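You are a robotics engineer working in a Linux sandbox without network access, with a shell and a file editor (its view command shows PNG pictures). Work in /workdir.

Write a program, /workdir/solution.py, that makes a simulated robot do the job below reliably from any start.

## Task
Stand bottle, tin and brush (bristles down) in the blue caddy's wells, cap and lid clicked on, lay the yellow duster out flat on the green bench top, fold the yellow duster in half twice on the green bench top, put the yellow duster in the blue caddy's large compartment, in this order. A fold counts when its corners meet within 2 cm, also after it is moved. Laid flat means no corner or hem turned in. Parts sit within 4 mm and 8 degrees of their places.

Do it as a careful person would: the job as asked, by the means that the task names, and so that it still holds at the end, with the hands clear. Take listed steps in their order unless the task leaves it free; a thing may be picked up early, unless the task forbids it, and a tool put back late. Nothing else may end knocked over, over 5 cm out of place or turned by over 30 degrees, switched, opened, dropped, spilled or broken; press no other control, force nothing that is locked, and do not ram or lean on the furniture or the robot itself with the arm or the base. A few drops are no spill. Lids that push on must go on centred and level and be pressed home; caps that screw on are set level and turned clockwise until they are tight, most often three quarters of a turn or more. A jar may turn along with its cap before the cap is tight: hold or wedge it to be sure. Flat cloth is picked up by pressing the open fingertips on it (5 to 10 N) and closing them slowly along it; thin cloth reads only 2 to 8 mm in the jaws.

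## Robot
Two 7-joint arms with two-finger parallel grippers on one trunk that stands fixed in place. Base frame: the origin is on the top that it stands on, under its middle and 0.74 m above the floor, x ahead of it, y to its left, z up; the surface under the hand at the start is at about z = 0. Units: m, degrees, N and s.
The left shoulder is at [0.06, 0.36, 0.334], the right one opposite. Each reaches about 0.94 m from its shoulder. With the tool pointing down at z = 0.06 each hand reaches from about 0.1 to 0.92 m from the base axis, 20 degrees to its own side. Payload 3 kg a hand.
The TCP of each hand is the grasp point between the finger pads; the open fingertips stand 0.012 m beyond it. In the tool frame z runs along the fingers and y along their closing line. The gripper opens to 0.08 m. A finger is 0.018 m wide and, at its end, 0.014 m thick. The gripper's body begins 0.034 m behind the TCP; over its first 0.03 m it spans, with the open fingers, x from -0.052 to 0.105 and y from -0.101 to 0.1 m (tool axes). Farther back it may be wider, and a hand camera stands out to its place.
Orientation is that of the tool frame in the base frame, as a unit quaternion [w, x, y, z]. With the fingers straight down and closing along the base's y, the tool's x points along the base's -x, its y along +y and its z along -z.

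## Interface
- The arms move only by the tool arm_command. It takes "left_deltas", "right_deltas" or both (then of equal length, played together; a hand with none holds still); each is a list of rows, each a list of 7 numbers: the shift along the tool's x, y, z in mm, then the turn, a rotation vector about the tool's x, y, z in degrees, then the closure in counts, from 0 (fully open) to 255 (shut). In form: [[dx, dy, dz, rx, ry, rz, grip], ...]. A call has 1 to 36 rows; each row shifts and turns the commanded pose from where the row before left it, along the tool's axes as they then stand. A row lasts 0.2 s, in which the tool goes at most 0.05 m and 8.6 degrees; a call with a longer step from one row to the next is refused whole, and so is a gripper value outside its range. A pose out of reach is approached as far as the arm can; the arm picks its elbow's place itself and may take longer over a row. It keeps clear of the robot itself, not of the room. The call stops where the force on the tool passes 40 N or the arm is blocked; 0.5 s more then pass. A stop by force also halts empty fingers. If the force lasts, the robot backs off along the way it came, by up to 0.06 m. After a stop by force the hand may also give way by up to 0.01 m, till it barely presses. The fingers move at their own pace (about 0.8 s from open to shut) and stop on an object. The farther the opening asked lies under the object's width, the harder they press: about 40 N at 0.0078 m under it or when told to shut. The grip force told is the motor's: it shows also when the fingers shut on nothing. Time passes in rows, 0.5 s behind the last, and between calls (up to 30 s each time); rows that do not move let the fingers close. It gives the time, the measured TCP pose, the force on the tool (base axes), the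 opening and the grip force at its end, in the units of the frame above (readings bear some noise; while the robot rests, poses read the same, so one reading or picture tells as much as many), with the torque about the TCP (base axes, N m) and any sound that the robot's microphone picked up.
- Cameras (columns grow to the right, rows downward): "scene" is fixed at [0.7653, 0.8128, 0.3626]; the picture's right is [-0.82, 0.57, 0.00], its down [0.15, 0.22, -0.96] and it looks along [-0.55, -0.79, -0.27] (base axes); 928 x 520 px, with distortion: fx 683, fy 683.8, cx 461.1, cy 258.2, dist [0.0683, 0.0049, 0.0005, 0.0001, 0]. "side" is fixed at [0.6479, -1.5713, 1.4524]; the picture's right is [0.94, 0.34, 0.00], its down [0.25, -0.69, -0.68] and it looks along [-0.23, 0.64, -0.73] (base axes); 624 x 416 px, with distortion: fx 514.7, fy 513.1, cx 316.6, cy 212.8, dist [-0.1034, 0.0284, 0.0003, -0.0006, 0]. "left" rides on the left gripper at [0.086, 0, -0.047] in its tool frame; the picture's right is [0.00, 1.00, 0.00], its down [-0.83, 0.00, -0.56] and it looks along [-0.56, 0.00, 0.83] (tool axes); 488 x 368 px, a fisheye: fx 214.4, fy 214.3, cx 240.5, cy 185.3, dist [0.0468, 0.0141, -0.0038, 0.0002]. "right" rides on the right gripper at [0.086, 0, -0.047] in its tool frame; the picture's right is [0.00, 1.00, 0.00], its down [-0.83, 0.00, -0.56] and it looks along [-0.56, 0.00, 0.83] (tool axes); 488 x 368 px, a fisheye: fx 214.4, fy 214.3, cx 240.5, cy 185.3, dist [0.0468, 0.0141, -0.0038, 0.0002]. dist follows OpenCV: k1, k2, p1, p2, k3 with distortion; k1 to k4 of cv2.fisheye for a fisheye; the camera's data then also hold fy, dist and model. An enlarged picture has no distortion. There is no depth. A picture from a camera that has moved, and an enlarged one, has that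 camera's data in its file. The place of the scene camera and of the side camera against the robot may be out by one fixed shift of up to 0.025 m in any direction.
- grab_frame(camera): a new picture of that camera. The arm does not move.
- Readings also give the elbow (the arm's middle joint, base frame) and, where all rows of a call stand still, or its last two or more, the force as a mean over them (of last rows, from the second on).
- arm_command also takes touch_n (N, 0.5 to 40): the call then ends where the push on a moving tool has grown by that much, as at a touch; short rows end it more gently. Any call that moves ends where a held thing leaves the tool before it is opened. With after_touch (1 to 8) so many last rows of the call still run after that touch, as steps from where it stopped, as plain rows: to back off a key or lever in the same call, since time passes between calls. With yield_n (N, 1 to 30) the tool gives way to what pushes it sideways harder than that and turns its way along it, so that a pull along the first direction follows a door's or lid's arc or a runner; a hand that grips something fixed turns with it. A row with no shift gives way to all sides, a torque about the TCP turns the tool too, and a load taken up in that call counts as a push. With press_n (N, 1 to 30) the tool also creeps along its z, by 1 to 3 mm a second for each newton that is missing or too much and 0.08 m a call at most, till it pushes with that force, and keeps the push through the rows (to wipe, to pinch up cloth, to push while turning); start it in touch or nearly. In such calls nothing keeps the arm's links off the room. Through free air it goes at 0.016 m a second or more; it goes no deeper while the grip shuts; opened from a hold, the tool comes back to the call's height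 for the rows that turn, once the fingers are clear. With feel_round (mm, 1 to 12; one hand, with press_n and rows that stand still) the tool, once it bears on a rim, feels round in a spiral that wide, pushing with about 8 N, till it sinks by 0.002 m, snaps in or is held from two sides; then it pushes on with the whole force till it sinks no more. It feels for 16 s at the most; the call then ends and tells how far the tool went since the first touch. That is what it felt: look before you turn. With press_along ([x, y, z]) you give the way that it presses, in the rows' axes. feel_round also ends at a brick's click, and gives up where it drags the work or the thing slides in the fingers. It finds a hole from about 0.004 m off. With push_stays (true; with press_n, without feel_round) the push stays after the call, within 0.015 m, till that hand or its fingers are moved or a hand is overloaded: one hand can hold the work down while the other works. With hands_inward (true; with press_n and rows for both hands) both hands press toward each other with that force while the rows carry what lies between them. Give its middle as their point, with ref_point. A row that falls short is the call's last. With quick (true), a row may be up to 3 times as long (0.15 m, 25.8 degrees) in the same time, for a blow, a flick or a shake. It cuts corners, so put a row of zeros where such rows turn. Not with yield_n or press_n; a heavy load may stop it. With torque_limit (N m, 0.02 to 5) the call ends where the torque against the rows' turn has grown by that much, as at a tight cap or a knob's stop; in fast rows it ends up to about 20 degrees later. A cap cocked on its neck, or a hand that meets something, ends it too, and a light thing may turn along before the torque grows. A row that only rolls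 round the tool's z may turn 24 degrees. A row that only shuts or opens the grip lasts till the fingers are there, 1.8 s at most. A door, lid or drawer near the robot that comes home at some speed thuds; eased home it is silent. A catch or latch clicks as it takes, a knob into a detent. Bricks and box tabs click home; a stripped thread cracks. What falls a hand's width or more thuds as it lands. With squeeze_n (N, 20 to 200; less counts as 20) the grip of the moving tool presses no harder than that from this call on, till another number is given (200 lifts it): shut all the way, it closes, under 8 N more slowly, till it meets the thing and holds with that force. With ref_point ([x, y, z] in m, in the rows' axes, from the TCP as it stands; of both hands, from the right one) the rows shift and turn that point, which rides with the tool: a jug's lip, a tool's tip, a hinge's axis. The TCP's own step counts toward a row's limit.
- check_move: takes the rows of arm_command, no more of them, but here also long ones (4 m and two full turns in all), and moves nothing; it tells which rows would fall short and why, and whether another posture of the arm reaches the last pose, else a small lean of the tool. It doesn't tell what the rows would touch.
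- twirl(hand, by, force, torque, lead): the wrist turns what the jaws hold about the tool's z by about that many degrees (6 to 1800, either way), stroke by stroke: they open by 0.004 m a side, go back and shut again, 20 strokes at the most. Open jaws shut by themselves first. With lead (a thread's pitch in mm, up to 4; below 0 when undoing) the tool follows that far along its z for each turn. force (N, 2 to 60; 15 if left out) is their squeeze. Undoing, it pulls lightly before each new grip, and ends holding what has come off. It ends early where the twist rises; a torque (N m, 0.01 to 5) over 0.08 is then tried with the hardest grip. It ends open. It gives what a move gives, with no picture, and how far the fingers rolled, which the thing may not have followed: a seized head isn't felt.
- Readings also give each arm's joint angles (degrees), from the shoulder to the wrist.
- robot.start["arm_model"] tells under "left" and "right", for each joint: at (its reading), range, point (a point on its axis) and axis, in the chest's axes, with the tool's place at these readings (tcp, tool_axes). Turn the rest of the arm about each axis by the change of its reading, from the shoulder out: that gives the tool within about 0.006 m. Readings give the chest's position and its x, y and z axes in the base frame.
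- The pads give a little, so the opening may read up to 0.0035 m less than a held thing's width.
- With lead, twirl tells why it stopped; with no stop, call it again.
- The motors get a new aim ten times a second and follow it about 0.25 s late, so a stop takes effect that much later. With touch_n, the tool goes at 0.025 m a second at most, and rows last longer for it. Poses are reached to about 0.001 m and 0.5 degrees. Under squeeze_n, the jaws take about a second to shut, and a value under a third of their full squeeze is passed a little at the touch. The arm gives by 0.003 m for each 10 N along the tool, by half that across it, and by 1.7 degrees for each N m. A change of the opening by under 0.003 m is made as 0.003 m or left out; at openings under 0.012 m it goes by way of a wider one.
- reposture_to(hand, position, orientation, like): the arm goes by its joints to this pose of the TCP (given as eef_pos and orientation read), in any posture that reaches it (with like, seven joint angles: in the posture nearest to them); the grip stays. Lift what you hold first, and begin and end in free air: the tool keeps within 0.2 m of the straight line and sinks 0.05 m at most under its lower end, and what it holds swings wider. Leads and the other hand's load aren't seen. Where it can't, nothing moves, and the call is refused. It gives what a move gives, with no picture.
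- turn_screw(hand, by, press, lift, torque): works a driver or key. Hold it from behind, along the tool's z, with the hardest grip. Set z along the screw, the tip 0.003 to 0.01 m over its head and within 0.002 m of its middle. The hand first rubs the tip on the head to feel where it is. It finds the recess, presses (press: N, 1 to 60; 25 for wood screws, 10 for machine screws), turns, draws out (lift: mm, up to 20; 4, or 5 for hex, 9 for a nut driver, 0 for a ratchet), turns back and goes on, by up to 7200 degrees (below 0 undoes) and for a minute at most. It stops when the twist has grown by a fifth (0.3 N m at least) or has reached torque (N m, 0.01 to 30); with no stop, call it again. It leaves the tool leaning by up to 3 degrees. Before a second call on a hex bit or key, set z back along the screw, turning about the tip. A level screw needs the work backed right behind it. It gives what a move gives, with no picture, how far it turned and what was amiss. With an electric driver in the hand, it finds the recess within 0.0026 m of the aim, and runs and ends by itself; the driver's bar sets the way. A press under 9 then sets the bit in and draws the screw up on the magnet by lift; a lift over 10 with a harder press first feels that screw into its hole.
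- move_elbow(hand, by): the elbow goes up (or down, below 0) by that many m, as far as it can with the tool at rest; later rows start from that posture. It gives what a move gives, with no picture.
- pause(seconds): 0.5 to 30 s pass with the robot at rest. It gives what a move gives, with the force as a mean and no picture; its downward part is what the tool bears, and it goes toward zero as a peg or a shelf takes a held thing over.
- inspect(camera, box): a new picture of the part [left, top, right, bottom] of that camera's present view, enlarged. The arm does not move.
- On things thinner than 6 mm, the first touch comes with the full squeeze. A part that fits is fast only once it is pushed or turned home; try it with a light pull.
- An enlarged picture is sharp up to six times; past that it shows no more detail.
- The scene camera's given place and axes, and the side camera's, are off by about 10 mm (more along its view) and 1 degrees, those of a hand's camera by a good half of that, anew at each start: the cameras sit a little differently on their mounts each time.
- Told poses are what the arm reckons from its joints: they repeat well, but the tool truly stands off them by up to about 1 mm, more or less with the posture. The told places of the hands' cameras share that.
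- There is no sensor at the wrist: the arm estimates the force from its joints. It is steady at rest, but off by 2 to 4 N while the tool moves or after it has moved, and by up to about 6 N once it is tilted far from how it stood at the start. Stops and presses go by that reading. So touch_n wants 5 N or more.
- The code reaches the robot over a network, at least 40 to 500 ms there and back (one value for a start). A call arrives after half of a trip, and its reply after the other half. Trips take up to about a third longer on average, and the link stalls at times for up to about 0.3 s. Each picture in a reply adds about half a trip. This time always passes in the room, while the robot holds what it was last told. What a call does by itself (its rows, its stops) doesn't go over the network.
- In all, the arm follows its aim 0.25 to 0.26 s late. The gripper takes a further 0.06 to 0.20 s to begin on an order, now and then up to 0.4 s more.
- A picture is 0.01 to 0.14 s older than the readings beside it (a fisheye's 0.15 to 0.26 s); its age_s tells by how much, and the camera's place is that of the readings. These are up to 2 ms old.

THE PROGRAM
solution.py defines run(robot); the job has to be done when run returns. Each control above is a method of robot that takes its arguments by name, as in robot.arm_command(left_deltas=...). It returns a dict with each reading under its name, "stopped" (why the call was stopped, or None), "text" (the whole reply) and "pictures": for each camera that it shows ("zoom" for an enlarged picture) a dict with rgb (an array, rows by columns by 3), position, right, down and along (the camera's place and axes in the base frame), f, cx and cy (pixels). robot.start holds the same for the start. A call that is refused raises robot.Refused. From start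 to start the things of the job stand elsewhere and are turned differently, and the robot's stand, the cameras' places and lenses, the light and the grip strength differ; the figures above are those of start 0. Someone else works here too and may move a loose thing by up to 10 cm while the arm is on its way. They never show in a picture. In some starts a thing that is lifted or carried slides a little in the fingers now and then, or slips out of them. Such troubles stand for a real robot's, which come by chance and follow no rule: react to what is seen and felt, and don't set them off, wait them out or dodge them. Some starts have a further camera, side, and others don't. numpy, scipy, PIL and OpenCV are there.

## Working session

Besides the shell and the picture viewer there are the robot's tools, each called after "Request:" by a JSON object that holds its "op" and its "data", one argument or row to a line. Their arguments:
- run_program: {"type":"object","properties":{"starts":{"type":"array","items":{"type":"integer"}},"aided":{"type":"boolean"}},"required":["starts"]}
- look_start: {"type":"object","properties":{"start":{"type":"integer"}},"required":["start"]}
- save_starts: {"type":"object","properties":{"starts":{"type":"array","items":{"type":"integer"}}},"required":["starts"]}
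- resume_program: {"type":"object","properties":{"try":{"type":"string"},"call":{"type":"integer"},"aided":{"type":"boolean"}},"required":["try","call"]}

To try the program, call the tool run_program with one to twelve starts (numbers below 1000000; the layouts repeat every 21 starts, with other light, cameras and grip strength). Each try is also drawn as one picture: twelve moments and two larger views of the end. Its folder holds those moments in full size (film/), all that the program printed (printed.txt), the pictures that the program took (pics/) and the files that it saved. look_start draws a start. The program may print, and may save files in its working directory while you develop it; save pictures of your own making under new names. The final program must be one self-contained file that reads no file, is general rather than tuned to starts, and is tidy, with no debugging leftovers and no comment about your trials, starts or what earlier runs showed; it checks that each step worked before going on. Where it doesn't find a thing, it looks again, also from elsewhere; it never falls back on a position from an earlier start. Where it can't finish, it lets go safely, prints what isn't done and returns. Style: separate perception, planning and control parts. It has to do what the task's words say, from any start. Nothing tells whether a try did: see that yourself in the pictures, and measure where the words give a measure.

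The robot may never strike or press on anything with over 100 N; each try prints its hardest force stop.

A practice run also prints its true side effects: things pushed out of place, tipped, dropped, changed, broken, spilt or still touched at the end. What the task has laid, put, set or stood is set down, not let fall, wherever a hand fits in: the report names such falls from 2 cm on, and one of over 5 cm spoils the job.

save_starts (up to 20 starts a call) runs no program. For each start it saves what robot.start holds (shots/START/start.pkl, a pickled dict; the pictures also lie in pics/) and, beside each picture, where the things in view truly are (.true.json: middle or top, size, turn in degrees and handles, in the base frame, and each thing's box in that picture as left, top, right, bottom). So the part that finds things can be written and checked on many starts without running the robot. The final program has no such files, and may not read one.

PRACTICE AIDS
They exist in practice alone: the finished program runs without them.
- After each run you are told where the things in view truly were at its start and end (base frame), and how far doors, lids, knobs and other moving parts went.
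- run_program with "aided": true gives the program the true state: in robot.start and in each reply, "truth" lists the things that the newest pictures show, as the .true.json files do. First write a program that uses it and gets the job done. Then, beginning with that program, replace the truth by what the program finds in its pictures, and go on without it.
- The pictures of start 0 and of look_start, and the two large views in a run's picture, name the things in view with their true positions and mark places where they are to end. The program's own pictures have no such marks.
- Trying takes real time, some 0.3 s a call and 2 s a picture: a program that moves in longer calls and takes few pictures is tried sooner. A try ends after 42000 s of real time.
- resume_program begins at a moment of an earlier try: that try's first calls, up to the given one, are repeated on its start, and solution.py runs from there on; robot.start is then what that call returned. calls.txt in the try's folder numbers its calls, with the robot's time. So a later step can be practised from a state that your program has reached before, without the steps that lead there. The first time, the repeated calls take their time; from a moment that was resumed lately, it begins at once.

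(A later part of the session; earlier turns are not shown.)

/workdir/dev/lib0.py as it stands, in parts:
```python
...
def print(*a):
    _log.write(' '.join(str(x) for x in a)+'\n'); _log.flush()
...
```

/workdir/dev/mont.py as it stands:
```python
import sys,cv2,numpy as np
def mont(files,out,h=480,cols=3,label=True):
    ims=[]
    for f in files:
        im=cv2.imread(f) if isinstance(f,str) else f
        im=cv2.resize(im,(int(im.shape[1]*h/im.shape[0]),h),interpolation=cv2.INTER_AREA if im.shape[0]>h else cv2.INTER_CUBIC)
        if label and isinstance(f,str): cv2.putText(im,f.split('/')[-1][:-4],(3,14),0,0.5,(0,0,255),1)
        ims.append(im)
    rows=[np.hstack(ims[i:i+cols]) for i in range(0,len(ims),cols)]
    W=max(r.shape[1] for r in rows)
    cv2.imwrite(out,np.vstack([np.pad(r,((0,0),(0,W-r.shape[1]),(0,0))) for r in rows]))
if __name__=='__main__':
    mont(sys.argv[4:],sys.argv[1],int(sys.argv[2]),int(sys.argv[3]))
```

```bash
cd /workdir && cat dev/hook.py dev/clothhook.py dev/see.sh dev/cs.sh dev/cl.sh
```

```text
# ---- development hook
import os, time, pickle, builtins, traceback
np.set_printoptions(precision=4,suppress=True,linewidth=220)
_log=None; _t0=time.time()
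def log(*a):
    global _log
    if _log is None: _log=open('log.txt','w')
    _log.write(' '.join(str(x) for x in a)+'\n'); _log.flush()
TN={'bottle':'spray bottle','cap':'teal cap','tin':'polish tin','lid':'red lid','brush':'grille brush','caddy':'blue caddy','duster':'yellow duster'}
class Spy:
    def __init__(s,r):
        s.r=r; s.Refused=r.Refused; s.start=r.start; s.n=0; s.truth={}; s.told={}; s.k=int(os.getcwd().split('start')[-1]); s.keep(r.start)
    def keep(s,o):
        for t in o.get('truth',[]): s.truth[t['name']]=t
        for n,tn in TN.items():
            t=s.truth.get(tn)
            if not t: continue
            if n=='duster': d='%s open %s %s'%(np.round(np.array(t['own_corners'])@TO_BENCH.T,3).tolist(),t.get('lies_open'),t.get('top_z'))
            else: d='%s yaw %s tilt %s'%(np.round(TO_BENCH@t['centre'],4),t['yaw'],t['tilt'])
            if s.told.get(n)!=d: log('      T',n,d); s.told[n]=d
    def at(s,n): return TO_BENCH@s.truth[TN[n]]['centre']
    def __getattr__(s,name):
        f=getattr(s.r,name)
        def call(**kw):
            try: o=f(**kw)
            except s.Refused as e: log('  REFUSED',name,str(e)[:200]); raise
            s.n+=1
            if name in('grab_frame','inspect'): log('  #%d %s'%(s.n,name))
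            elif name=='check_move': log('  #%d check'%s.n,o['text'][:130].replace('\n',' ') if 'fall short' in o['text'] else 'ok')
            else:
                for h in('left','right'):
                    if h+'_deltas' in kw or kw.get('hand')==h:
                        w,x,y,z=o[h+'_orientation']; e=Rotation.from_matrix(TO_BENCH@Rotation.from_quat([x,y,z,w]).as_matrix()@FINGERS_DOWN).as_euler('ZXY',degrees=True)[[0,2,1]]*[1,1,-1]
                        log('  #%d t%.1f w%d %s%s'%(s.n,o['t'],time.time()-_t0,'swing ' if 'hand' in kw else '',h[0]),np.round(TO_BENCH@o[h+'_eef_pos'],4),np.round(e,1),'F',np.round(TO_BENCH@o[h+'_contact_force'],0),'gap',o[h+'_finger_gap'],'gf',round(o[h+'_grasp_force']),'q',np.round(o[h+'_joint angles']).astype(int))
                if o.get('stopped'): log('     STOP',o['stopped'][:100])
                for k in o:
                    if not k.startswith(('left_','right_','chest')) and k not in('t','text','stopped','truth','pictures') and 'allow a turn' not in k and 'stop' not in k: log('     *',k[:50],':',str(o[k])[:110])
            s.keep(o)
            return o
        return call
def fmt(x):
    if isinstance(x,(float,np.floating)): return '%.4f'%x
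    if isinstance(x,np.ndarray): return str(np.round(x,4)).replace('\n','') if x.size<=16 else '<%s>'%(x.shape,)
    if isinstance(x,(tuple,list)): return '('+', '.join(fmt(y) for y in x[:9])+')'
    if isinstance(x,dict): return '{'+', '.join('%s:%s'%(k,fmt(v)) for k,v in x.items())+'}'
    if isinstance(x,(str,int,bool,np.bool_)) or x is None: return str(x)
    return '.'
def trace(owner,*names,enter=False):
    for n in names:
        f=owner[n] if isinstance(owner,dict) else getattr(owner,n)
        def g(*a,_f=f,_n=n,**k):
            if enter: log('>>',_n,fmt(a)[:200])
            r=_f(*a,**k); log('<<' if enter else '   =',_n,'' if enter else [x for x in a if isinstance(x,str)],fmt(r)[:420]); return r
        if isinstance(owner,dict): owner[n]=g
        else: setattr(owner,n,g)
def scene_zoom(r,p,half):
    c=r.start['pictures']['scene']; d=np.array(p)@TO_BENCH-c['position']; x=c['cx']+c['f']*(d@c['right'])/(d@c['along']); y=c['cy']+c['f']*(d@c['down'])/(d@c['along'])
    k=half/length(d)*c['f']; H,W=c['rgb'].shape[:2]
    try: r.inspect(camera='scene',box=[int(max(0,x-k)),int(max(0,y-k*.7)),int(min(W,x+k)),int(min(H,y+k*.7))])
    except r.Refused: pass
def pairs(r):
    t=r.truth.get(TN['duster'])
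    if not t: return
    C=np.array(t['own_corners'])@TO_BENCH.T; d=lambda i,j,n:round(1000*length((C[i]-C[j])[:n]))
    log('   PAIRS',' '.join('%d%d:%d/%d'%(i,j,d(i,j,2),d(i,j,3)) for i in range(4) for j in range(i+1,4)),'open',t.get('lies_open'))
def cloth_hooks(r,side=True,corner=True):
    G=globals(); look=Folder.look
    def look2(s,*a,**k):
        q=look(s,*a,**k)
        if side: scene_zoom(r,[*middle_of(s.outline),.01],length(s.outline-middle_of(s.outline)).max()*1.1)
        if r.truth: rel(r)
        if q: log('   QUAD',q.corners.round(3).tolist(),'sides',(1000*q.sides).round(),'dent',round(1000*q.dent),'skew',round(1000*skew(q)))
        if corner and is_folded(q,2):
            c=q.corners[0]+(.015,.015); s.station.go(s.eye.over(*c,.20,s.arms.aim['right'].yaw),rest=2); p=s.eye.zoom(np.append(c,.01),.06)
            pickle.dump((p.__dict__,q.corners,truec(r) if r.truth else None,a[0] if a else 0),open('corner%d.pkl'%r.n,'wb'))
        return q
    Folder.look=look2
    lp=G['laying_paths']; mv=Arms.move; ups=[]; downs=[]
    def lp2(*a):
        o=lp(*a); ups.append(o[0]); downs.append(o[1]); return o
    G['laying_paths']=lp2
    def mv2(s,paths,*a,**k):
        o=mv(s,paths,*a,**k)
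        if side and ups and paths is ups[-1]:
            p=np.mean([x[-1].point for x in paths.values()],axis=0); scene_zoom(r,p*[1,1,.55],p[2]*.9+.03)
        if side and ups and paths is downs[-1]:
            p=np.mean([x[-1].point for x in paths.values()],axis=0); scene_zoom(r,(p+np.mean([x[0].point for x in paths.values()],axis=0))*[.5,.5,0]+[0,0,.02],.16)
        return o
    Arms.move=mv2
    trace(Folder,'spread','slide','fold_once','fold_again','stow','take','lift_end',enter=True); trace(G,'strip_end','cloth_lies_at','duster_is_gone','in_compartment')
def station_for(robot):
    "a station for a fresh or a resumed run"
    r=Spy(robot); f='/workdir/my/station%d.pkl'%r.k
    if 'arm_model' in robot.start and robot.start['t']<0.01:
        st=Station(r); st.get_ready(); pickle.dump((st.eye.mount,st.eye.cast,tuple(st.scene.caddy),{k:v for k,v in robot.start.items() if k!='truth'}),open(f,'wb'))
    else:
        mount,cast,caddy,r.start=pickle.load(open(f,'rb')); st=Station(r); st.eye.mount,st.eye.cast,st.scene.caddy=mount,cast,Place(*caddy)
        st.arms.state=robot.start if 'left_eef_pos' in robot.start else r.pause(seconds=.5)
        for h,y in(('left',-45),('right',135)): st.arms.aim[h]=Pose(0,0,0,y,gap=0 if st.arms.state[h+'_grasp_force']>5 else st.arms.gap(h))
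    return r,st
def truec(r): return np.array(r.truth[TN['duster']]['own_corners'])@TO_BENCH.T
def rel(r,tag=''):
    C=truec(r); d=C-C.mean(axis=0); D=length(C[:,None]-C[None])
    if D.max()<.1: log('   REL',tag,(1000*d).T.round().astype(int).tolist(),'at',C.mean(axis=0).round(3),'max3',round(1000*D.max()),'max2',round(1000*length(C[:,None,:2]-C[None,:,:2]).max()))
    else: log('   C',tag,(1000*C).round().astype(int).tolist(),'open',r.truth[TN['duster']].get('lies_open'),'top',r.truth[TN['duster']].get('top_z'))
#!/bin/bash
# see.sh RUN [h cols]: log + montage of zooms
cd /workdir; date; bash dev/cl.sh $1 | sed -e 's/ w[0-9]* / /' | grep -v "^>>\|^<<\| = \|T duster" | cut -c1-${W:-125}; python3 dev/mont.py my/m1.png ${2:-400} ${3:-3} $(ls runs/$1/pics/*zoom.png)
#!/bin/bash
# cloth summary of runs
cd /workdir; for r in "$@"; do for d in runs/${r}*; do echo == $d; grep -E "^   C |REL|QUAD|STOP|REFUSED|STUCK|Traceback|Error|^>> (spread|slide|fold|stow)|^<< (fold|stow|take|lift).*False|reach" $d/log.txt | sed -e 's/\(>> [a-z_]*\).*/\1/; s/QUAD.*sides/QUAD/' | cut -c1-150; tail -3 $d/calls.txt | head -1 | cut -c1-60; done; done
#!/bin/bash
# cloth log view: cl.sh run [from] [to]
sed -e 's/  */ /g; s/\b0\.\([0-9]\)/.\1/g; s/ gf \([0-9]*\) q/ g\1 q/; s/\[ /[/g; s/ \]/]/g' runs/$1/log.txt | grep -v "grab_frame$\|inspect$\|check ok$\| T bottle\| T tin\| T cap\| T lid\| T brush\| T caddy" | sed -n "${2:-1},${3:-100000}p" | cut -c1-${4:-175}
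```

```bash
cd /workdir && sed -n 85,130p src/c_plan.py; ls runs | tr '\n' ' '; echo; for d in runs/*; do if grep -q ">> pack" $d/log.txt 2>/dev/null; then echo == $d $(tail -3 $d/calls.txt | head -1 | cut -c1-40); grep -E "^<< (pack|seat|pick|approach|is_seated|carry).*(False|None)$|STUCK|STOP|heard" $d/log.txt | cut -c1-110 | head -20; fi; done
```

```text
    return pose.point + (hold.shift + PARTS[name].hull @ hold.axes.T) @ pose.axes.T


def grasps(name, scene):
    """Poses that take a standing part without touching its neighbours, the easiest first."""
    part, place = PARTS[name], scene.parts[name]
    relief, easy = scene.relief(0.003, name), scene.easy_yaw(place.point)
    yaws = [easy + turn_by for turn_by in (0, -25, 25, -55, 55, -85, 85, -115, -150)]
    if name == 'brush':
        yaws = sorted((wrap(place.yaw + flip, easy) for flip in (0, 180)), key=lambda yaw: abs(yaw - easy))
    for yaw in yaws:
        for pitch in (-15, -21, 0):
            pose = Pose(place.u, place.v, place.z + part.grip, yaw, pitch, 0, part.width + 0.016)
            if relief.room(hand_points(pose)) > 0.0 and scene.camera_is_clear(pose):
                yield pose


def settings(name, scene, grasp, target):
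    """Poses that stand a part, taken at `grasp`, at a target; those with the least turning first."""
    part, easy = PARTS[name], scene.easy_yaw(target.point)
    if name == 'brush':
        yaws = [wrap(grasp.yaw - scene.parts[name].yaw + target.yaw + flip, easy) for flip in (0, 180)]
    else:
        yaws = [grasp.yaw] + [wrap(target.yaw + yaw, easy) for yaw in range(0, 360, 15)]
    poses = [grasp.but(u=target.u, v=target.v, z=target.z + part.grip, yaw=yaw, gap=part.width + 0.012)
             for yaw in yaws if abs(yaw - easy) < 140]
    relief = scene.relief(0.006, name)
    return sorted(poses, key=lambda pose: abs(pose.yaw - grasp.yaw)
                  - 1e5 * min(0.0, relief.room(hand_points(pose)[:len(HAND_BODY)]) - 0.009))


def carry_route(name, scene, hold, start, end):
    """The route that carries a part lowest over the bench while the arm keeps well off the robot."""
    relief = scene.relief(0.012, name)
    side = np.cross(UP, unit((end.point - start.point) * [1, 1, 0]))
    share = np.linspace(0, 1, int(length(end.point - start.point) / 0.03) + 4)
    swerves = np.linspace(-0.18, 0.18, 25)
    bends = 6 * (swerves[:, None] - swerves) ** 2 + (np.abs(swerves[:, None] - swerves) > 0.035)
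    totals, stations, choices = np.where(np.abs(swerves) < 1e-6, 0.0, 1e3), [], []
    for done in share:
        pose = start.but(u=0.0, v=0.0, z=0.0, yaw=np.interp(done, (0.2, 0.95), (start.yaw, end.yaw)), gap=0.0)
        hand = hand_points(pose.but(gap=PARTS[name].width))
        load = np.vstack([hand, held_points(name, hold, pose)])
        points = (start.point + done * (end.point - start.point) + np.outer(swerves, side)) * [1, 1, 0]
        needs = np.array([0.014 - relief.room(load + point) for point in points])
        costs = needs + [4 * scene.crowding(point, hand + point) for point in points]
003_start0 004_start0 005_start0 005_start1 005_start2 005_start3 006_start2 007_start1 007_start7 008_start1 008_start7 009_start1 009_start7 010_start1 010_start7 011_start1 012_start1 013_start1 014_start1 015_start1 016_start1 017_start1 018_start1 019_start1 020_start1 021_start1 022_start1 023_start0 023_start4 024_start0 024_start4 025_start0 025_start4 026_start0 026_start3 027_start3 027_start4 028_start3 028_start4 029_start5 029_start6 030_start8 030_start9 031_start8 032_start8 033_start8 034_start8 035_start8 036_start8 037_start8 038_start8 039_start8 040_start8 041_start8 042_start8 043_start8 044_start8 045_start8 046_start8 047_start8 048_start8 049_start8 050_start8 051_start8 052_start8 053_start8 054_start8 055_start8 056_start8 057_start10 057_start11 058_start10 059_start10 060_start12 060_start13 061_start12 061_start13 062_start13 063_start10 064_start10 065_start10 066_start10 067_start10 068_start14 068_start15 069_start10 070_start10 071_start10 072_start16 072_start17 
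== runs/027_start3 214 198.5 s arm_command
<< approach  None
STUCK the bottle was not found
     STOP stopped in row 6 (right hand): the force on the tool changed by as much as was asked; the commanded 
<< pack  None
     STOP stopped in row 6 (right hand): the force on the tool changed by as much as was asked; the commanded 
<< pack  None
     STOP stopped in row 5 (right hand): the arm was blocked (arm near the robot's body); the commanded pose i
<< carry  None
<< seat  False
<< carry  None
<< seat  False
<< carry  None
<< seat  False
<< carry  None
<< seat  False
<< carry  None
<< seat  False
<< carry  None
<< seat  False
STUCK the cap could not be put in its place
== runs/027_start4 231 205.3 s arm_command
<< approach  None
STUCK the bottle was not found
     STOP stopped in row 6 (right hand): the force on the tool changed by as much as was asked; the commanded 
<< is_seated  False
     STOP stopped in row 6 (right hand): the force on the tool changed by as much as was asked; the commanded 
<< pack  None
     STOP stopped in row 6 (right hand): the force on the tool changed by as much as was asked; the commanded 
<< pack  None
<< carry  None
<< seat  False
<< carry  None
<< seat  False
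<< carry  None
<< seat  False
<< carry  None
<< seat  False
<< carry  None
<< seat  False
<< carry  None
<< seat  False
== runs/028_start3 134 198.8 s arm_command
STUCK the bottle was not found
     STOP stopped in row 6 (right hand): the force on the tool changed by as much as was asked; the commanded 
<< pack  None
     STOP stopped in row 6 (right hand): the force on the tool changed by as much as was asked; the commanded 
<< pack  None
<< is_seated  False
<< approach  None
<< approach  None
<< approach  None
<< approach  None
<< approach  None
STUCK the cap could not be put in its place
     STOP stopped in row 5 (right hand): the force on the tool changed by as much as was asked; the commanded 
     * heard : snap
<< pack  None
== runs/028_start4 109 170.0 s arm_command
     STOP stopped in row 7 (right hand): the force on the tool changed by as much as was asked; the commanded 
<< pack  None
     STOP stopped in row 6 (right hand): the force on the tool changed by as much as was asked; the commanded 
<< pack  None
     STOP stopped in row 6 (right hand): the force on the tool changed by as much as was asked; the commanded 
<< pack  None
     STOP stopped in row 6 (right hand): the force on the tool changed by as much as was asked; the commanded 
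     * heard : snap
<< pack  None
<< pick  False
     STOP stopped in row 5 (right hand): the force on the tool changed by as much as was asked; the commanded 
     * heard : snap
<< pack  None
```

```bash
cd /workdir && cat dev/offline.py dev/c1.py; ls shots/0 shots/0/pics; python3 - <<'E'
import json,glob,numpy as np
R=np.array([[1,-1,0],[1,1,0],[0,0,2**.5]])/2**.5
for k in range(23):
    T={}
    for f in glob.glob(f'shots/{k}/**/*.true.json',recursive=True):
        d=json.load(open(f)); d=d if isinstance(d,list) else d.get('things',d)
        for t in d: T[t['name']]=t
    s=''
    for n in ('spray bottle','teal cap','polish tin','red lid','grille brush','blue caddy'):
        t=T.get(n)
        s+=' %s %s y%4.0f |'%(n.split()[-1][:3],np.round(R@t['centre'],3)[:2].tolist(),t['yaw']+45) if t else ' %s -- |'%n.split()[-1][:3]
    print(k,s)
print(list(T))
E
```

```text
import sys,json,pickle; sys.path.insert(0,'/workdir/dev')
from mont import mont
for f in ('a_common','b_see'): exec(open(f'/workdir/src/{f}.py').read())
np.set_printoptions(precision=4,suppress=True,linewidth=200)
def data(path):
    d=json.load(open(path[:-4]+'.json')); d['rgb']=cv2.imread(path)[:,:,::-1].copy(); return d
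def draw(p,P,scale=2,col=(0,0,255),im=None):
    if im is None: im=cv2.resize(p.rgb[:,:,::-1].astype(np.uint8),None,fx=scale,fy=scale,interpolation=cv2.INTER_CUBIC)
    for x,y in p.project(P):
        if abs(x)<3000 and abs(y)<3000: cv2.circle(im,(int((x+.5)*scale*16-8),int((y+.5)*scale*16-8)),16,col,-1,cv2.LINE_AA,4)
    return im
import glob,os
def picof(run,call):
    calls=[int(l.split()[0]) for l in open(run+'/calls.txt') if 'inspect' in l or 'grab' in l]
    files=[f for f in sorted(glob.glob(run+'/pics/*.png')) if '/000_' not in f]
    return files[calls.index(call)]
def piccalls(run): return [int(l.split()[0]) for l in open(run+'/calls.txt') if 'inspect' in l or 'grab' in l]
def calib(run):
    k=run.split('start')[-1]; f=f'/workdir/my/mount{k}.pkl'
    if not os.path.exists(f):
        P=[Picture(data(picof(run,c)),np.zeros(6)) for c in piccalls(run)[:7]]; cast=P[0].cast=bench_tint(P[0]); M,c,e=calibrate(P,find_caddy(P[0])); pickle.dump((M,cast),open(f,'wb'))
    return pickle.load(open(f,'rb'))
def pic(run,call): return Picture(data(picof(run,call)),*calib(run))
def outlines(q,colours,scale=2):
    im=cv2.resize(q.rgb[:,:,::-1].astype(np.uint8),None,fx=scale,fy=scale)
    for c in colours:
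        for o in blobs(q.mask(c),20): cv2.polylines(im,[(o*scale+scale/2-.5).astype(np.int32)],True,(255,0,255),1)
    return im
def show(ims,h=500,cols=3,out='my/m1.png'):
    for i,im in enumerate(ims): cv2.imwrite(f'/workdir/my/o{i}.png',im)
    os.system(f'python3 /workdir/dev/mont.py {out} {h} {cols} '+' '.join(f'/workdir/my/o{i}.png' for i in range(len(ims))))
import sys; sys.path.insert(0,'/workdir/dev')
import glob,json,pickle,numpy as np,cv2
from PIL import Image
G={}; exec(''.join(open(f).read() for f in sorted(glob.glob('/workdir/src/*.py'))),G); globals().update(G)
def pic(path,k):
    mount,cast,caddy,_=pickle.load(open(f'/workdir/my/station{k}.pkl','rb'))
    d=json.load(open(path[:-4]+'.json')); d=d.get('camera',d); d['rgb']=np.array(Image.open(path).convert('RGB')); return Picture(d,mount,cast)
if __name__=='__main__':
    out=[]
    for run in ['057_start10','061_start12','061_start13','068_start14','068_start15']:
        p=pic(sorted(glob.glob(f'/workdir/runs/{run}/pics/*zoom.png'))[3],int(run.split('start')[1])); o=duster_outline(p,.002)
        area=(.12,.40,.10,.36); im=np.ascontiguousarray(p.top_view(area,.002,.0005).astype(np.uint8)); px=lambda q: tuple(int(x) for x in (q-[area[0],area[2]])/.0005)
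        print(run)
        for t in find_tips(o):
            print('  ',t.point.round(3),round(t.angle),[round(bearing(l)) for l in t.legs]); cv2.circle(im,px(t.point),4,(255,0,0),-1)
            for l in t.legs: cv2.line(im,px(t.point),px(t.point+.023*l),(255,0,0),1)
        for c in ([.322,.148],[.218,.187],[.221,.206],[.343,.308]): cv2.circle(im,px(np.array(c)),3,(0,0,255),-1)
        out.append(im[::-1])
    Image.fromarray(np.hstack([out[0],out[3],out[4]])).save('/workdir/my/m1.png')
shots/0:
pics
start.pkl

shots/0/pics:
000_left.json
000_left.png
000_left.true.json
000_right.json
000_right.png
000_right.true.json
000_scene.json
000_scene.png
000_scene.true.json
000_side.json
000_side.png
000_side.true.json
0  bot [-0.084, 0.142] y 179 | cap [-0.013, 0.151] y 179 | tin [-0.047, 0.227] y 179 | lid [-0.047, 0.307] y 179 | bru [-0.046, 0.373] y 179 | cad [0.62, 0.24] y 180 |
1  bot [-0.087, 0.11] y 179 | cap [-0.016, 0.119] y 179 | tin [-0.05, 0.194] y 179 | lid [-0.048, 0.274] y 179 | bru [-0.047, 0.34] y 179 | cad [0.62, 0.24] y 180 |
2  bot [-0.099, 0.146] y 173 | cap [-0.028, 0.148] y 173 | tin [-0.054, 0.226] y 173 | lid [-0.045, 0.305] y 173 | bru [-0.037, 0.371] y 173 | cad [0.62, 0.24] y 180 |
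3  bot [-0.097, 0.118] y 176 | cap [-0.025, 0.123] y 176 | tin [-0.056, 0.2] y 176 | lid [-0.051, 0.28] y 176 | bru [-0.046, 0.346] y 176 | cad [0.62, 0.24] y 180 |
4  bot [-0.11, 0.145] y 178 | cap [-0.038, 0.153] y 178 | tin [-0.071, 0.228] y 178 | lid [-0.069, 0.309] y 178 | bru [-0.065, 0.375] y 178 | cad [0.62, 0.24] y 180 |
5  bot [-0.1, 0.138] y 175 | cap [-0.028, 0.141] y 175 | tin [-0.057, 0.219] y 175 | lid [-0.049, 0.298] y 175 | bru [-0.044, 0.365] y 175 | cad [0.62, 0.24] y 180 |
6  bot [-0.095, 0.136] y 181 | cap [-0.025, 0.148] y 181 | tin [-0.062, 0.223] y 181 | lid [-0.062, 0.303] y 181 | bru [-0.063, 0.368] y 181 | cad [0.62, 0.24] y 180 |
7  bot [-0.093, 0.116] y 181 | cap [-0.023, 0.127] y 181 | tin [-0.059, 0.201] y 181 | lid [-0.06, 0.281] y 181 | bru [-0.06, 0.347] y 181 | cad [0.62, 0.24] y 180 |
8  bot [-0.07, 0.141] y 179 | cap [0.001, 0.149] y 179 | tin [-0.033, 0.225] y 179 | lid [-0.031, 0.305] y 179 | bru [-0.03, 0.371] y 179 | cad [0.62, 0.24] y 180 |
9  bot [-0.088, 0.112] y 184 | cap [-0.018, 0.127] y 184 | tin [-0.058, 0.199] y 184 | lid [-0.063, 0.279] y 184 | bru [-0.068, 0.345] y 184 | cad [0.62, 0.24] y 180 |
10  bot [-0.09, 0.118] y 180 | cap [-0.018, 0.129] y 180 | tin [-0.055, 0.204] y 180 | lid [-0.055, 0.283] y 180 | bru [-0.055, 0.349] y 180 | cad [0.62, 0.24] y 180 |
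11  bot [-0.106, 0.113] y 175 | cap [-0.035, 0.117] y 175 | tin [-0.065, 0.195] y 175 | lid [-0.058, 0.274] y 175 | bru [-0.052, 0.341] y 175 | cad [0.62, 0.24] y 180 |
12  bot [-0.072, 0.14] y 180 | cap [-0.001, 0.15] y 180 | tin [-0.037, 0.224] y 180 | lid [-0.037, 0.305] y 180 | bru [-0.038, 0.371] y 180 | cad [0.62, 0.24] y 180 |
13  bot [-0.095, 0.136] y 180 | cap [-0.025, 0.146] y 180 | tin [-0.061, 0.221] y 180 | lid [-0.062, 0.301] y 180 | bru [-0.062, 0.367] y 180 | cad [0.62, 0.24] y 180 |
14  bot [-0.103, 0.118] y 177 | cap [-0.032, 0.124] y 177 | tin [-0.064, 0.201] y 177 | lid [-0.059, 0.281] y 177 | bru [-0.054, 0.347] y 177 | cad [0.62, 0.24] y 180 |
15  bot [-0.089, 0.141] y 176 | cap [-0.017, 0.147] y 176 | tin [-0.048, 0.223] y 176 | lid [-0.043, 0.303] y 176 | bru [-0.039, 0.37] y 176 | cad [0.62, 0.24] y 180 |
16  bot [-0.107, 0.148] y 172 | cap [-0.036, 0.149] y 172 | tin [-0.062, 0.228] y 172 | lid [-0.05, 0.308] y 172 | bru [-0.04, 0.373] y 172 | cad [0.62, 0.24] y 180 |
17  bot [-0.076, 0.133] y 181 | cap [-0.006, 0.143] y 181 | tin [-0.042, 0.218] y 181 | lid [-0.043, 0.298] y 181 | bru [-0.044, 0.363] y 181 | cad [0.62, 0.24] y 180 |
18  bot [-0.095, 0.141] y 182 | cap [-0.025, 0.153] y 182 | tin [-0.063, 0.227] y 182 | lid [-0.065, 0.307] y 182 | bru [-0.066, 0.373] y 182 | cad [0.62, 0.24] y 180 |
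19  bot [-0.104, 0.141] y 174 | cap [-0.032, 0.144] y 174 | tin [-0.059, 0.222] y 174 | lid [-0.052, 0.302] y 174 | bru [-0.045, 0.367] y 174 | cad [0.62, 0.24] y 180 |
20  bot [-0.112, 0.148] y 175 | cap [-0.04, 0.152] y 175 | tin [-0.07, 0.23] y 175 | lid [-0.063, 0.309] y 175 | bru [-0.057, 0.375] y 175 | cad [0.62, 0.24] y 180 |
21  bot [-0.084, 0.142] y 179 | cap [-0.013, 0.151] y 179 | tin [-0.047, 0.227] y 179 | lid [-0.047, 0.307] y 179 | bru [-0.046, 0.373] y 179 | cad [0.62, 0.24] y 180 |
22  bot [-0.087, 0.11] y 179 | cap [-0.016, 0.119] y 179 | tin [-0.05, 0.194] y 179 | lid [-0.048, 0.274] y 179 | bru [-0.047, 0.34] y 179 | cad [0.62, 0.24] y 180 |
['spray bottle', 'polish tin', 'grille brush', 'teal cap', 'red lid', 'yellow duster', 'green bench top', "blue caddy's large compartment", 'blue caddy']
```

```bash
cd /workdir && bash dev/cl.sh 028_start4 1 400 150 | grep -v "T duster" | cut -c1-150 | head -150
```

```text
 #1 t3.0 w11 swing l [-.1253 .7498 .2925] [-.2 5. .1] F [2. 0. 1.] gap .0801 g0 q [44 -37 -70 135 -42 69 -47]
 #2 t5.1 w19 r [.3888 .2623 .3465] [100. 20. .1] F [1. 1. -1.] gap .0801 g0 q [23 0 13 114 -6 85 -17]
 #4 t8.3 w33 r [.6203 .1358 .1596] [2.2 -8.1 -.1] F [0. 0. -0.] gap .0801 g0 q [4 3 -2 146 -13 26 56]
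 #7 t11.2 w44 r [.6215 .1362 .1602] [92. -7.8 -.2] F [1. -1. -1.] gap .0801 g0 q [-3 3 4 145 12 26 -56]
 #10 t14.1 w56 r [.6206 .1362 .1607] [-178.2 -7.7 .1] F [-0. -1. -1.] gap .0801 g0 q [-7 6 8 138 7 41 -141]
 = calibrate [] ([-.0023 .0016 -.0068 .0044 -.0017 -.007], (.6197, .2397, .0000, .2964, .0000, .0000), .0002)
 = see_parts [] {brush:(-.0631, .3700, .0080, -.5518, .0000, .0000), tin:(-.0711, .2259, .0080, 0, .0000, .0000), bottle:(-.1072, .1403, .0080, 0, .00
>> pack (., bottle)
>> approach (., bottle)
 #13 t18.0 w72 swing r [.012 .2 .17] [-176.4 -14.6 -.2] F [3. -0. -1.] gap .0801 g0 q [13 12 64 142 5 26 -68]
 = see_parts [] {bottle:(-.1070, .1447, .0080, 0, .0000, .0000)}
 #16 t21.0 w84 r [-.1068 .1435 .1392] [-176.2 -15.2 .2] F [0. -1. -1.] gap .0499 g0 q [35 24 54 136 -22 20 -35]
 = see_parts [] {bottle:(-.1093, .1443, .0080, 0, .0000, .0000)}
<< approach (-.1093, .1443, .0600, 183.5375, -15, 0, .0500)
>> pick (., bottle, (-.1093, .1443, .0600, 183.5375, -15, 0, .0500))
 #18 t22.8 w93 r [-.1088 .1456 .0609] [-176.3 -15.2 .2] F [1. 1. -0.] gap .0499 g0 q [44 36 40 132 -42 14 -21]
 #19 t24.4 w101 r [-.1097 .1438 .0711] [-176.4 -15. -.3] F [-0. -2. -2.] gap .033 g20 q [42 36 44 132 -42 16 -21]
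<< pick True
>> seat (., bottle, (-.1093, .1443, .0600, 183.5375, -15, 0, .0500))
>> carry (., bottle, (-.1093, .1443, .0600, 183.5375, -15, 0, .0500), (.6942, .1371, .0040, .2964, .0000, .0000), .0480)
 #21 t32.7 w151 r [.5544 .0454 .0652] [-176.4 -15.1 -.3] F [-0. -0. -1.] gap .033 g20 q [-82 36 68 151 -45 39 -112]
 #22 t35.8 w173 r [.6936 .1344 .0999] [-176.8 -14.9 .2] F [-1. -2. -1.] gap .033 g20 q [-67 47 62 120 -40 56 -118]
<< carry (.6942, .1371, .0560, 183.5375, -15, 0, .0460)
 = track_caddy [] (.6198, .2391, .0000, .5308, .0000, .0000)
 #24 t37.2 w183 r [.695 .1367 .0854] [-176. -15.4 .1] F [0. 0. -1.] gap .033 g20 q [-65 49 60 119 -41 56 -119]
 #25 t39.4 w198 r [.6949 .1368 .0579] [-176.1 -14.9 -.3] F [0. -1. 1.] gap .033 g20 q [-62 50 56 119 -43 53 -118]
 STOP stopped in row 7 (right hand): the force on the tool changed by as much as was asked; the commanded 
 #26 t41.3 w209 r [.6943 .136 .1601] [-176.1 -14.9 -.3] F [-1. 0. -2.] gap .046 g0 q [-70 41 69 120 -34 61 -121]
<< seat True
>> is_seated (., bottle)
 = track_caddy [] (.6206, .2392, .0000, .4410, .0000, .0000)
 = see_parts [] {bottle:(.6957, .1353, .0040, 0, .0000, .0000)}
<< is_seated True
<< pack None
>> pack (., tin)
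>> approach (., tin)
 #29 t45.2 w228 swing r [.0479 .216 .1699] [175.3 -14.7 -.1] F [1. 2. 0.] gap .046 g0 q [6 11 66 144 7 25 -65]
 = see_parts [] {tin:(-.0711, .2274, .0080, 0, .0000, .0000)}
 #32 t47.5 w239 r [-.0708 .2276 .0879] [174.8 -15.5 .1] F [0. -1. 0.] gap .0638 g0 q [45 32 36 129 -19 16 -38]
 = see_parts [] {tin:(-.0714, .2281, .0080, 0, .0000, .0000)}
<< approach (-.0714, .2281, .0440, 174.9359, -15, 0, .0640)
>> pick (., tin, (-.0714, .2281, .0440, 174.9359, -15, 0, .0640))
 #34 t49.0 w246 r [-.0718 .2278 .0438] [174.7 -14.9 -.1] F [0. -2. 1.] gap .0638 g0 q [50 37 30 126 -22 13 -35]
 #35 t50.7 w253 r [-.0711 .2285 .0561] [174.9 -14.9 -.1] F [2. -2. -2.] gap .0469 g20 q [49 36 31 127 -22 14 -36]
<< pick True
>> seat (., tin, (-.0714, .2281, .0440, 174.9359, -15, 0, .0640))
>> carry (., tin, (-.0714, .2281, .0440, 174.9359, -15, 0, .0640), (.6334, .1363, .0040, .4410, .0000, .0000), .0400)
 #37 t59.0 w294 r [.5401 .057 .0723] [56.8 -15. -.2] F [-1. -2. -2.] gap .0469 g20 q [10 11 -18 167 -36 -14 17]
 #38 t61.3 w305 r [.6339 .1363 .0751] [45.4 -15.2 -.3] F [-1. -1. -0.] gap .0469 g20 q [-9 19 4 147 -31 -1 25]
<< carry (.6334, .1363, .0400, 45.4410, -15, 0, .0600)
 = track_caddy [] (.6205, .2394, .0000, .3344, .0000, .0000)
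 #40 t62.8 w312 r [.633 .1363 .062] [45.6 -15.1 .2] F [1. -0. 1.] gap .0469 g20 q [-5 21 0 146 -32 -3 27]
 #41 t65.0 w321 r [.6331 .1368 .0397] [45.1 -15.1 .1] F [1. 0. 3.] gap .0469 g20 q [0 26 -5 145 -32 -6 28]
 STOP stopped in row 6 (right hand): the force on the tool changed by as much as was asked; the commanded 
 #42 t66.8 w329 r [.6331 .1364 .1599] [45.1 -15.1 .1] F [0. -1. 1.] gap .0598 g0 q [-27 4 27 150 -8 12 7]
<< seat True
>> is_seated (., tin)
 = track_caddy [] (.6204, .2390, .0000, .4094, .0000, .0000)
 = see_parts [] {tin:(.6335, .1365, .0040, .4094, .0000, .0000)}
<< is_seated True
<< pack None
>> pack (., brush)
>> approach (., brush)
 #45 t70.6 w342 swing r [.0547 .3422 .17] [166.6 -15.2 .2] F [0. 1. -1.] gap .0598 g0 q [23 26 44 122 -10 31 -51]
 = see_parts [] {brush:(-.0618, .3735, .0080, -2.8585, .0000, .0000)}
 #48 t73.6 w354 r [-.063 .3731 .0866] [177.3 -14.9 -.3] F [2. -1. -1.] gap .0378 g0 q [43 47 35 100 -21 34 -48]
 = see_parts [] {brush:(-.0356, .3665, .0080, -2.1863, .0000, .0000)}
 #50 t74.9 w359 r [-.0623 .3723 .1594] [177.3 -15. -.2] F [1. 1. -0.] gap .0378 g0 q [39 40 40 102 -17 40 -49]
 #51 t76.4 w364 swing r [.0799 .3349 .1706] [165. -15.1 .2] F [-1. 0. -2.] gap .0378 g0 q [17 25 48 125 -10 30 -50]
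 = see_parts [] {brush:(-.0325, .3657, .0080, -2.3475, .0000, .0000)}
 #54 t78.7 w373 r [-.0326 .3651 .0862] [177.5 -15.1 -.1] F [2. -1. 0.] gap .0378 g0 q [37 45 38 106 -23 32 -49]
 = see_parts [] {brush:(-.0355, .3662, .0080, -1.3696, .0000, .0000)}
<< approach (-.0355, .3662, .0420, 178.6304, -15, 0, .0380)
>> pick (., brush, (-.0355, .3662, .0420, 178.6304, -15, 0, .0380))
 #56 t80.3 w379 r [-.0353 .3675 .0419] [178.7 -14.6 .2] F [1. -0. 0.] gap .0378 g0 q [40 51 34 103 -25 29 -49]
 #57 t81.5 w383 r [-.0349 .3656 .0539] [178.6 -15.1 -.1] F [0. -0. -1.] gap .0216 g20 q [39 49 36 104 -25 30 -50]
<< pick True
>> seat (., brush, (-.0355, .3662, .0420, 178.6304, -15, 0, .0380))
>> carry (., brush, (-.0355, .3662, .0420, 178.6304, -15, 0, .0380), (.5592, .1356, .0040, .4094, .0000, .0000), .0420)
 #59 t89.7 w418 r [.3726 .0951 .0474] [48.1 -15.1 .1] F [-0. -0. 3.] gap .0216 g20 q [14 20 34 169 52 -27 -9]
 #60 t93.2 w432 r [.5593 .1353 .0753] [.6 -14.9 -0.] F [-2. -0. 1.] gap .0216 g19 q [-2 30 26 127 123 -32 -64]
<< carry (.5592, .1356, .0380, .4094, -15, 0, .0340)
 = track_caddy [] None
 = track_caddy [] None
 #62 t94.7 w439 r [.5591 .1361 .0617] [0. -14.9 -.1] F [-0. -0. 1.] gap .0216 g20 q [0 32 24 127 121 -31 -61]
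 #63 t96.7 w447 r [.5593 .1357 .038] [.7 -14.9 -.1] F [-1. -1. 1.] gap .0216 g20 q [4 34 21 128 116 -28 -56]
 STOP stopped in row 6 (right hand): the force on the tool changed by as much as was asked; the commanded 
 #64 t99.2 w455 r [.5586 .1353 .1577] [.8 -15.4 -.6] F [-1. 2. 0.] gap .0334 g0 q [30 19 -14 122 164 -33 -106]
<< seat True
>> is_seated (., brush)
 = track_caddy [] (.6198, .2396, .0000, .2829, .0000, .0000)
 = see_parts [] {brush:(.5610, .1354, .0040, .9373, .0000, .0000)}
<< is_seated True
<< pack None
>> pack (., cap)
>> approach (., cap)
 #67 t104.0 w468 swing r [.0791 .1998 .1699] [178. -15. .1] F [2. 2. 1.] gap .0334 g0 q [10 1 61 147 27 27 -85]
 = see_parts [] {cap:(-.0377, .1515, .0080, 0, .0000, .0000)}
 #70 t106.7 w477 r [-.0374 .1508 .0758] [178. -15.1 .1] F [1. 1. 1.] gap .0416 g0 q [46 24 36 144 -11 7 -44]
 = see_parts [] {cap:(-.0375, .1517, .0080, 0, .0000, .0000)}
<< approach (-.0375, .1517, .0245, 177.6118, -15, 0, .0420)
>> pick (., cap, (-.0375, .1517, .0245, 177.6118, -15, 0, .0420))
 #72 t108.4 w482 r [-.0373 .1517 .0242] [177.2 -14.9 -.4] F [0. -0. 1.] gap .0416 g0 q [53 32 26 141 -21 2 -37]
 #73 t110.0 w487 r [-.0373 .1522 .0367] [177.5 -15.1 .1] F [-1. -3. -2.] gap .0253 g19 q [51 30 28 142 -21 3 -37]
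<< pick True
>> seat (., cap, (-.0375, .1517, .0245, 177.6118, -15, 0, .0420))
>> carry (., cap, (-.0375, .1517, .0245, 177.6118, -15, 0, .0420), (.6943, .1369, .0725, .2829, .0000, .0000), .1120)
 #75 t119.4 w541 r [.5431 .0501 .0627] [177.4 -15.2 .1] F [0. 1. -1.] gap .0253 g20 q [-85 41 69 152 -53 40 -100]
 #76 t122.8 w557 r [.6936 .1374 .1305] [177.5 -14.8 .3] F [0. -0. -0.] gap .0253 g20 q [-72 49 69 121 -41 59 -111]
<< carry (.6943, .1369, .0890, 177.6118, -15, 0, .0380)
 = track_caddy [] (.6204, .2391, .0000, .4572, .0000, .0000)
 #78 t124.3 w566 r [.6949 .1367 .114] [177.9 -15.4 -.1] F [1. -0. 0.] gap .0253 g20 q [-70 50 67 120 -42 59 -111]
 #79 t126.3 w581 r [.6954 .1369 .0901] [178. -14.9 0.] F [1. -1. 3.] gap .0253 g20 q [-68 52 64 120 -45 56 -111]
 STOP stopped in row 6 (right hand): the force on the tool changed by as much as was asked; the commanded 
 #80 t128.1 w598 r [.6959 .1372 .0898] [177.9 -14.8 .1] F [-0. -3. 17.] gap .0253 g19 q [-68 52 64 120 -45 56 -111]
 #81 t129.7 w615 r [.6969 .1377 .0886] [178. -14.9 0.] F [-1. -4. 28.] gap .0253 g19 q [-68 52 63 119 -45 56 -111]
 * heard : snap
 #82 t131.4 w627 r [.6952 .1365 .1506] [177.9 -14.8 .2] F [1. -0. -3.] gap .0383 g0 q [-73 46 71 120 -39 61 -113]
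<< seat True
>> is_seated (., cap)
 = track_caddy [] (.6206, .2392, .0000, .4781, .0000, .0000)
 = see_parts [] {cap:(.6962, .1361, .0725, .4781, .0000, .0000)}
<< is_seated True
<< pack None
>> pack (., lid)
>> approach (., lid)
 #85 t135.8 w652 swing r [.0482 .2842 .1701] [170.4 -15.1 -.1] F [1. 0. -1.] gap .0383 g0 q [14 21 54 132 -9 28 -52]
 = see_parts [] {lid:(-.0678, .3076, .0080, 0, .0000, .0000)}
 #87 check right hand would fall short: row 3, 4 (row 3: the arm would meet the robot's body; short by .03 m and .0 degrees; no clear postu
 #89 t138.5 w670 r [-.068 .3082 .0656] [170. -20.9 .2] F [3. -1. -2.] gap .0662 g0 q [41 43 35 117 -21 15 -39]
 = see_parts [] {lid:(-.0682, .3078, .0080, 0, .0000, .0000)}
<< approach (-.0682, .3078, .0240, 170.0524, -21, 0, .0660)
>> pick (., lid, (-.0682, .3078, .0240, 170.0524, -21, 0, .0660))
 #91 t140.1 w680 r [-.068 .3072 .0241] [170. -20.9 .2] F [1. -1. 0.] gap .0662 g0 q [45 48 31 114 -23 12 -38]
 #92 t141.7 w690 r [-.0682 .3083 .0355] [170.3 -21.2 -.3] F [3. 0. 4.] gap .0 g16 q [43 47 33 115 -22 14 -39]
 #93 t144.0 w705 r [-.0687 .3077 .1599] [170.3 -21.1 -.1] F [-0. 1. -2.] gap .0625 g0 q [32 34 47 119 -16 25 -41]
<< pick False
 = see_parts [] {lid:(-.0677, .3201, .0080, 0, .0000, .0000)}
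>> approach (., lid)
 = see_parts [] {lid:(-.0677, .3200, .0080, 0, .0000, .0000)}
 #97 t146.3 w720 r [-.068 .3202 .066] [169. -15.1 -.2] F [1. -1. -0.] gap .0664 g0 q [45 43 33 112 -24 23 -34]
 = see_parts [] {lid:(-.0680, .3198, .0080, 0, .0000, .0000)}
<< approach (-.0680, .3198, .0240, 169.4158, -15, 0, .0660)
>> pick (., lid, (-.0680, .3198, .0240, 169.4158, -15, 0, .0660))
 #99 t147.9 w728 r [-.0677 .32 .0236] [169.8 -14.8 .3] F [-0. -0. 2.] gap .0664 g0 q [48 48 29 110 -27 20 -33]
 #100 t149.5 w736 r [-.068 .3196 .0367] [169.1 -15.1 -.3] F [1. 0. -2.] gap .0493 g20 q [47 47 30 110 -26 21 -34]
<< pick True
>> seat (., lid, (-.0680, .3198, .0240, 169.4158, -15, 0, .0660))
>> carry (., lid, (-.0680, .3198, .0240, 169.4158, -15, 0, .0660), (.6334, .1363, .0300, .4781, .0000, .0000), .0600)
 #102 t157.9 w781 r [.4371 .0723 .028] [77. -15. -.3] F [1. 1. 2.] gap .0493 g19 q [17 22 -6 172 -16 -29 -5]
```

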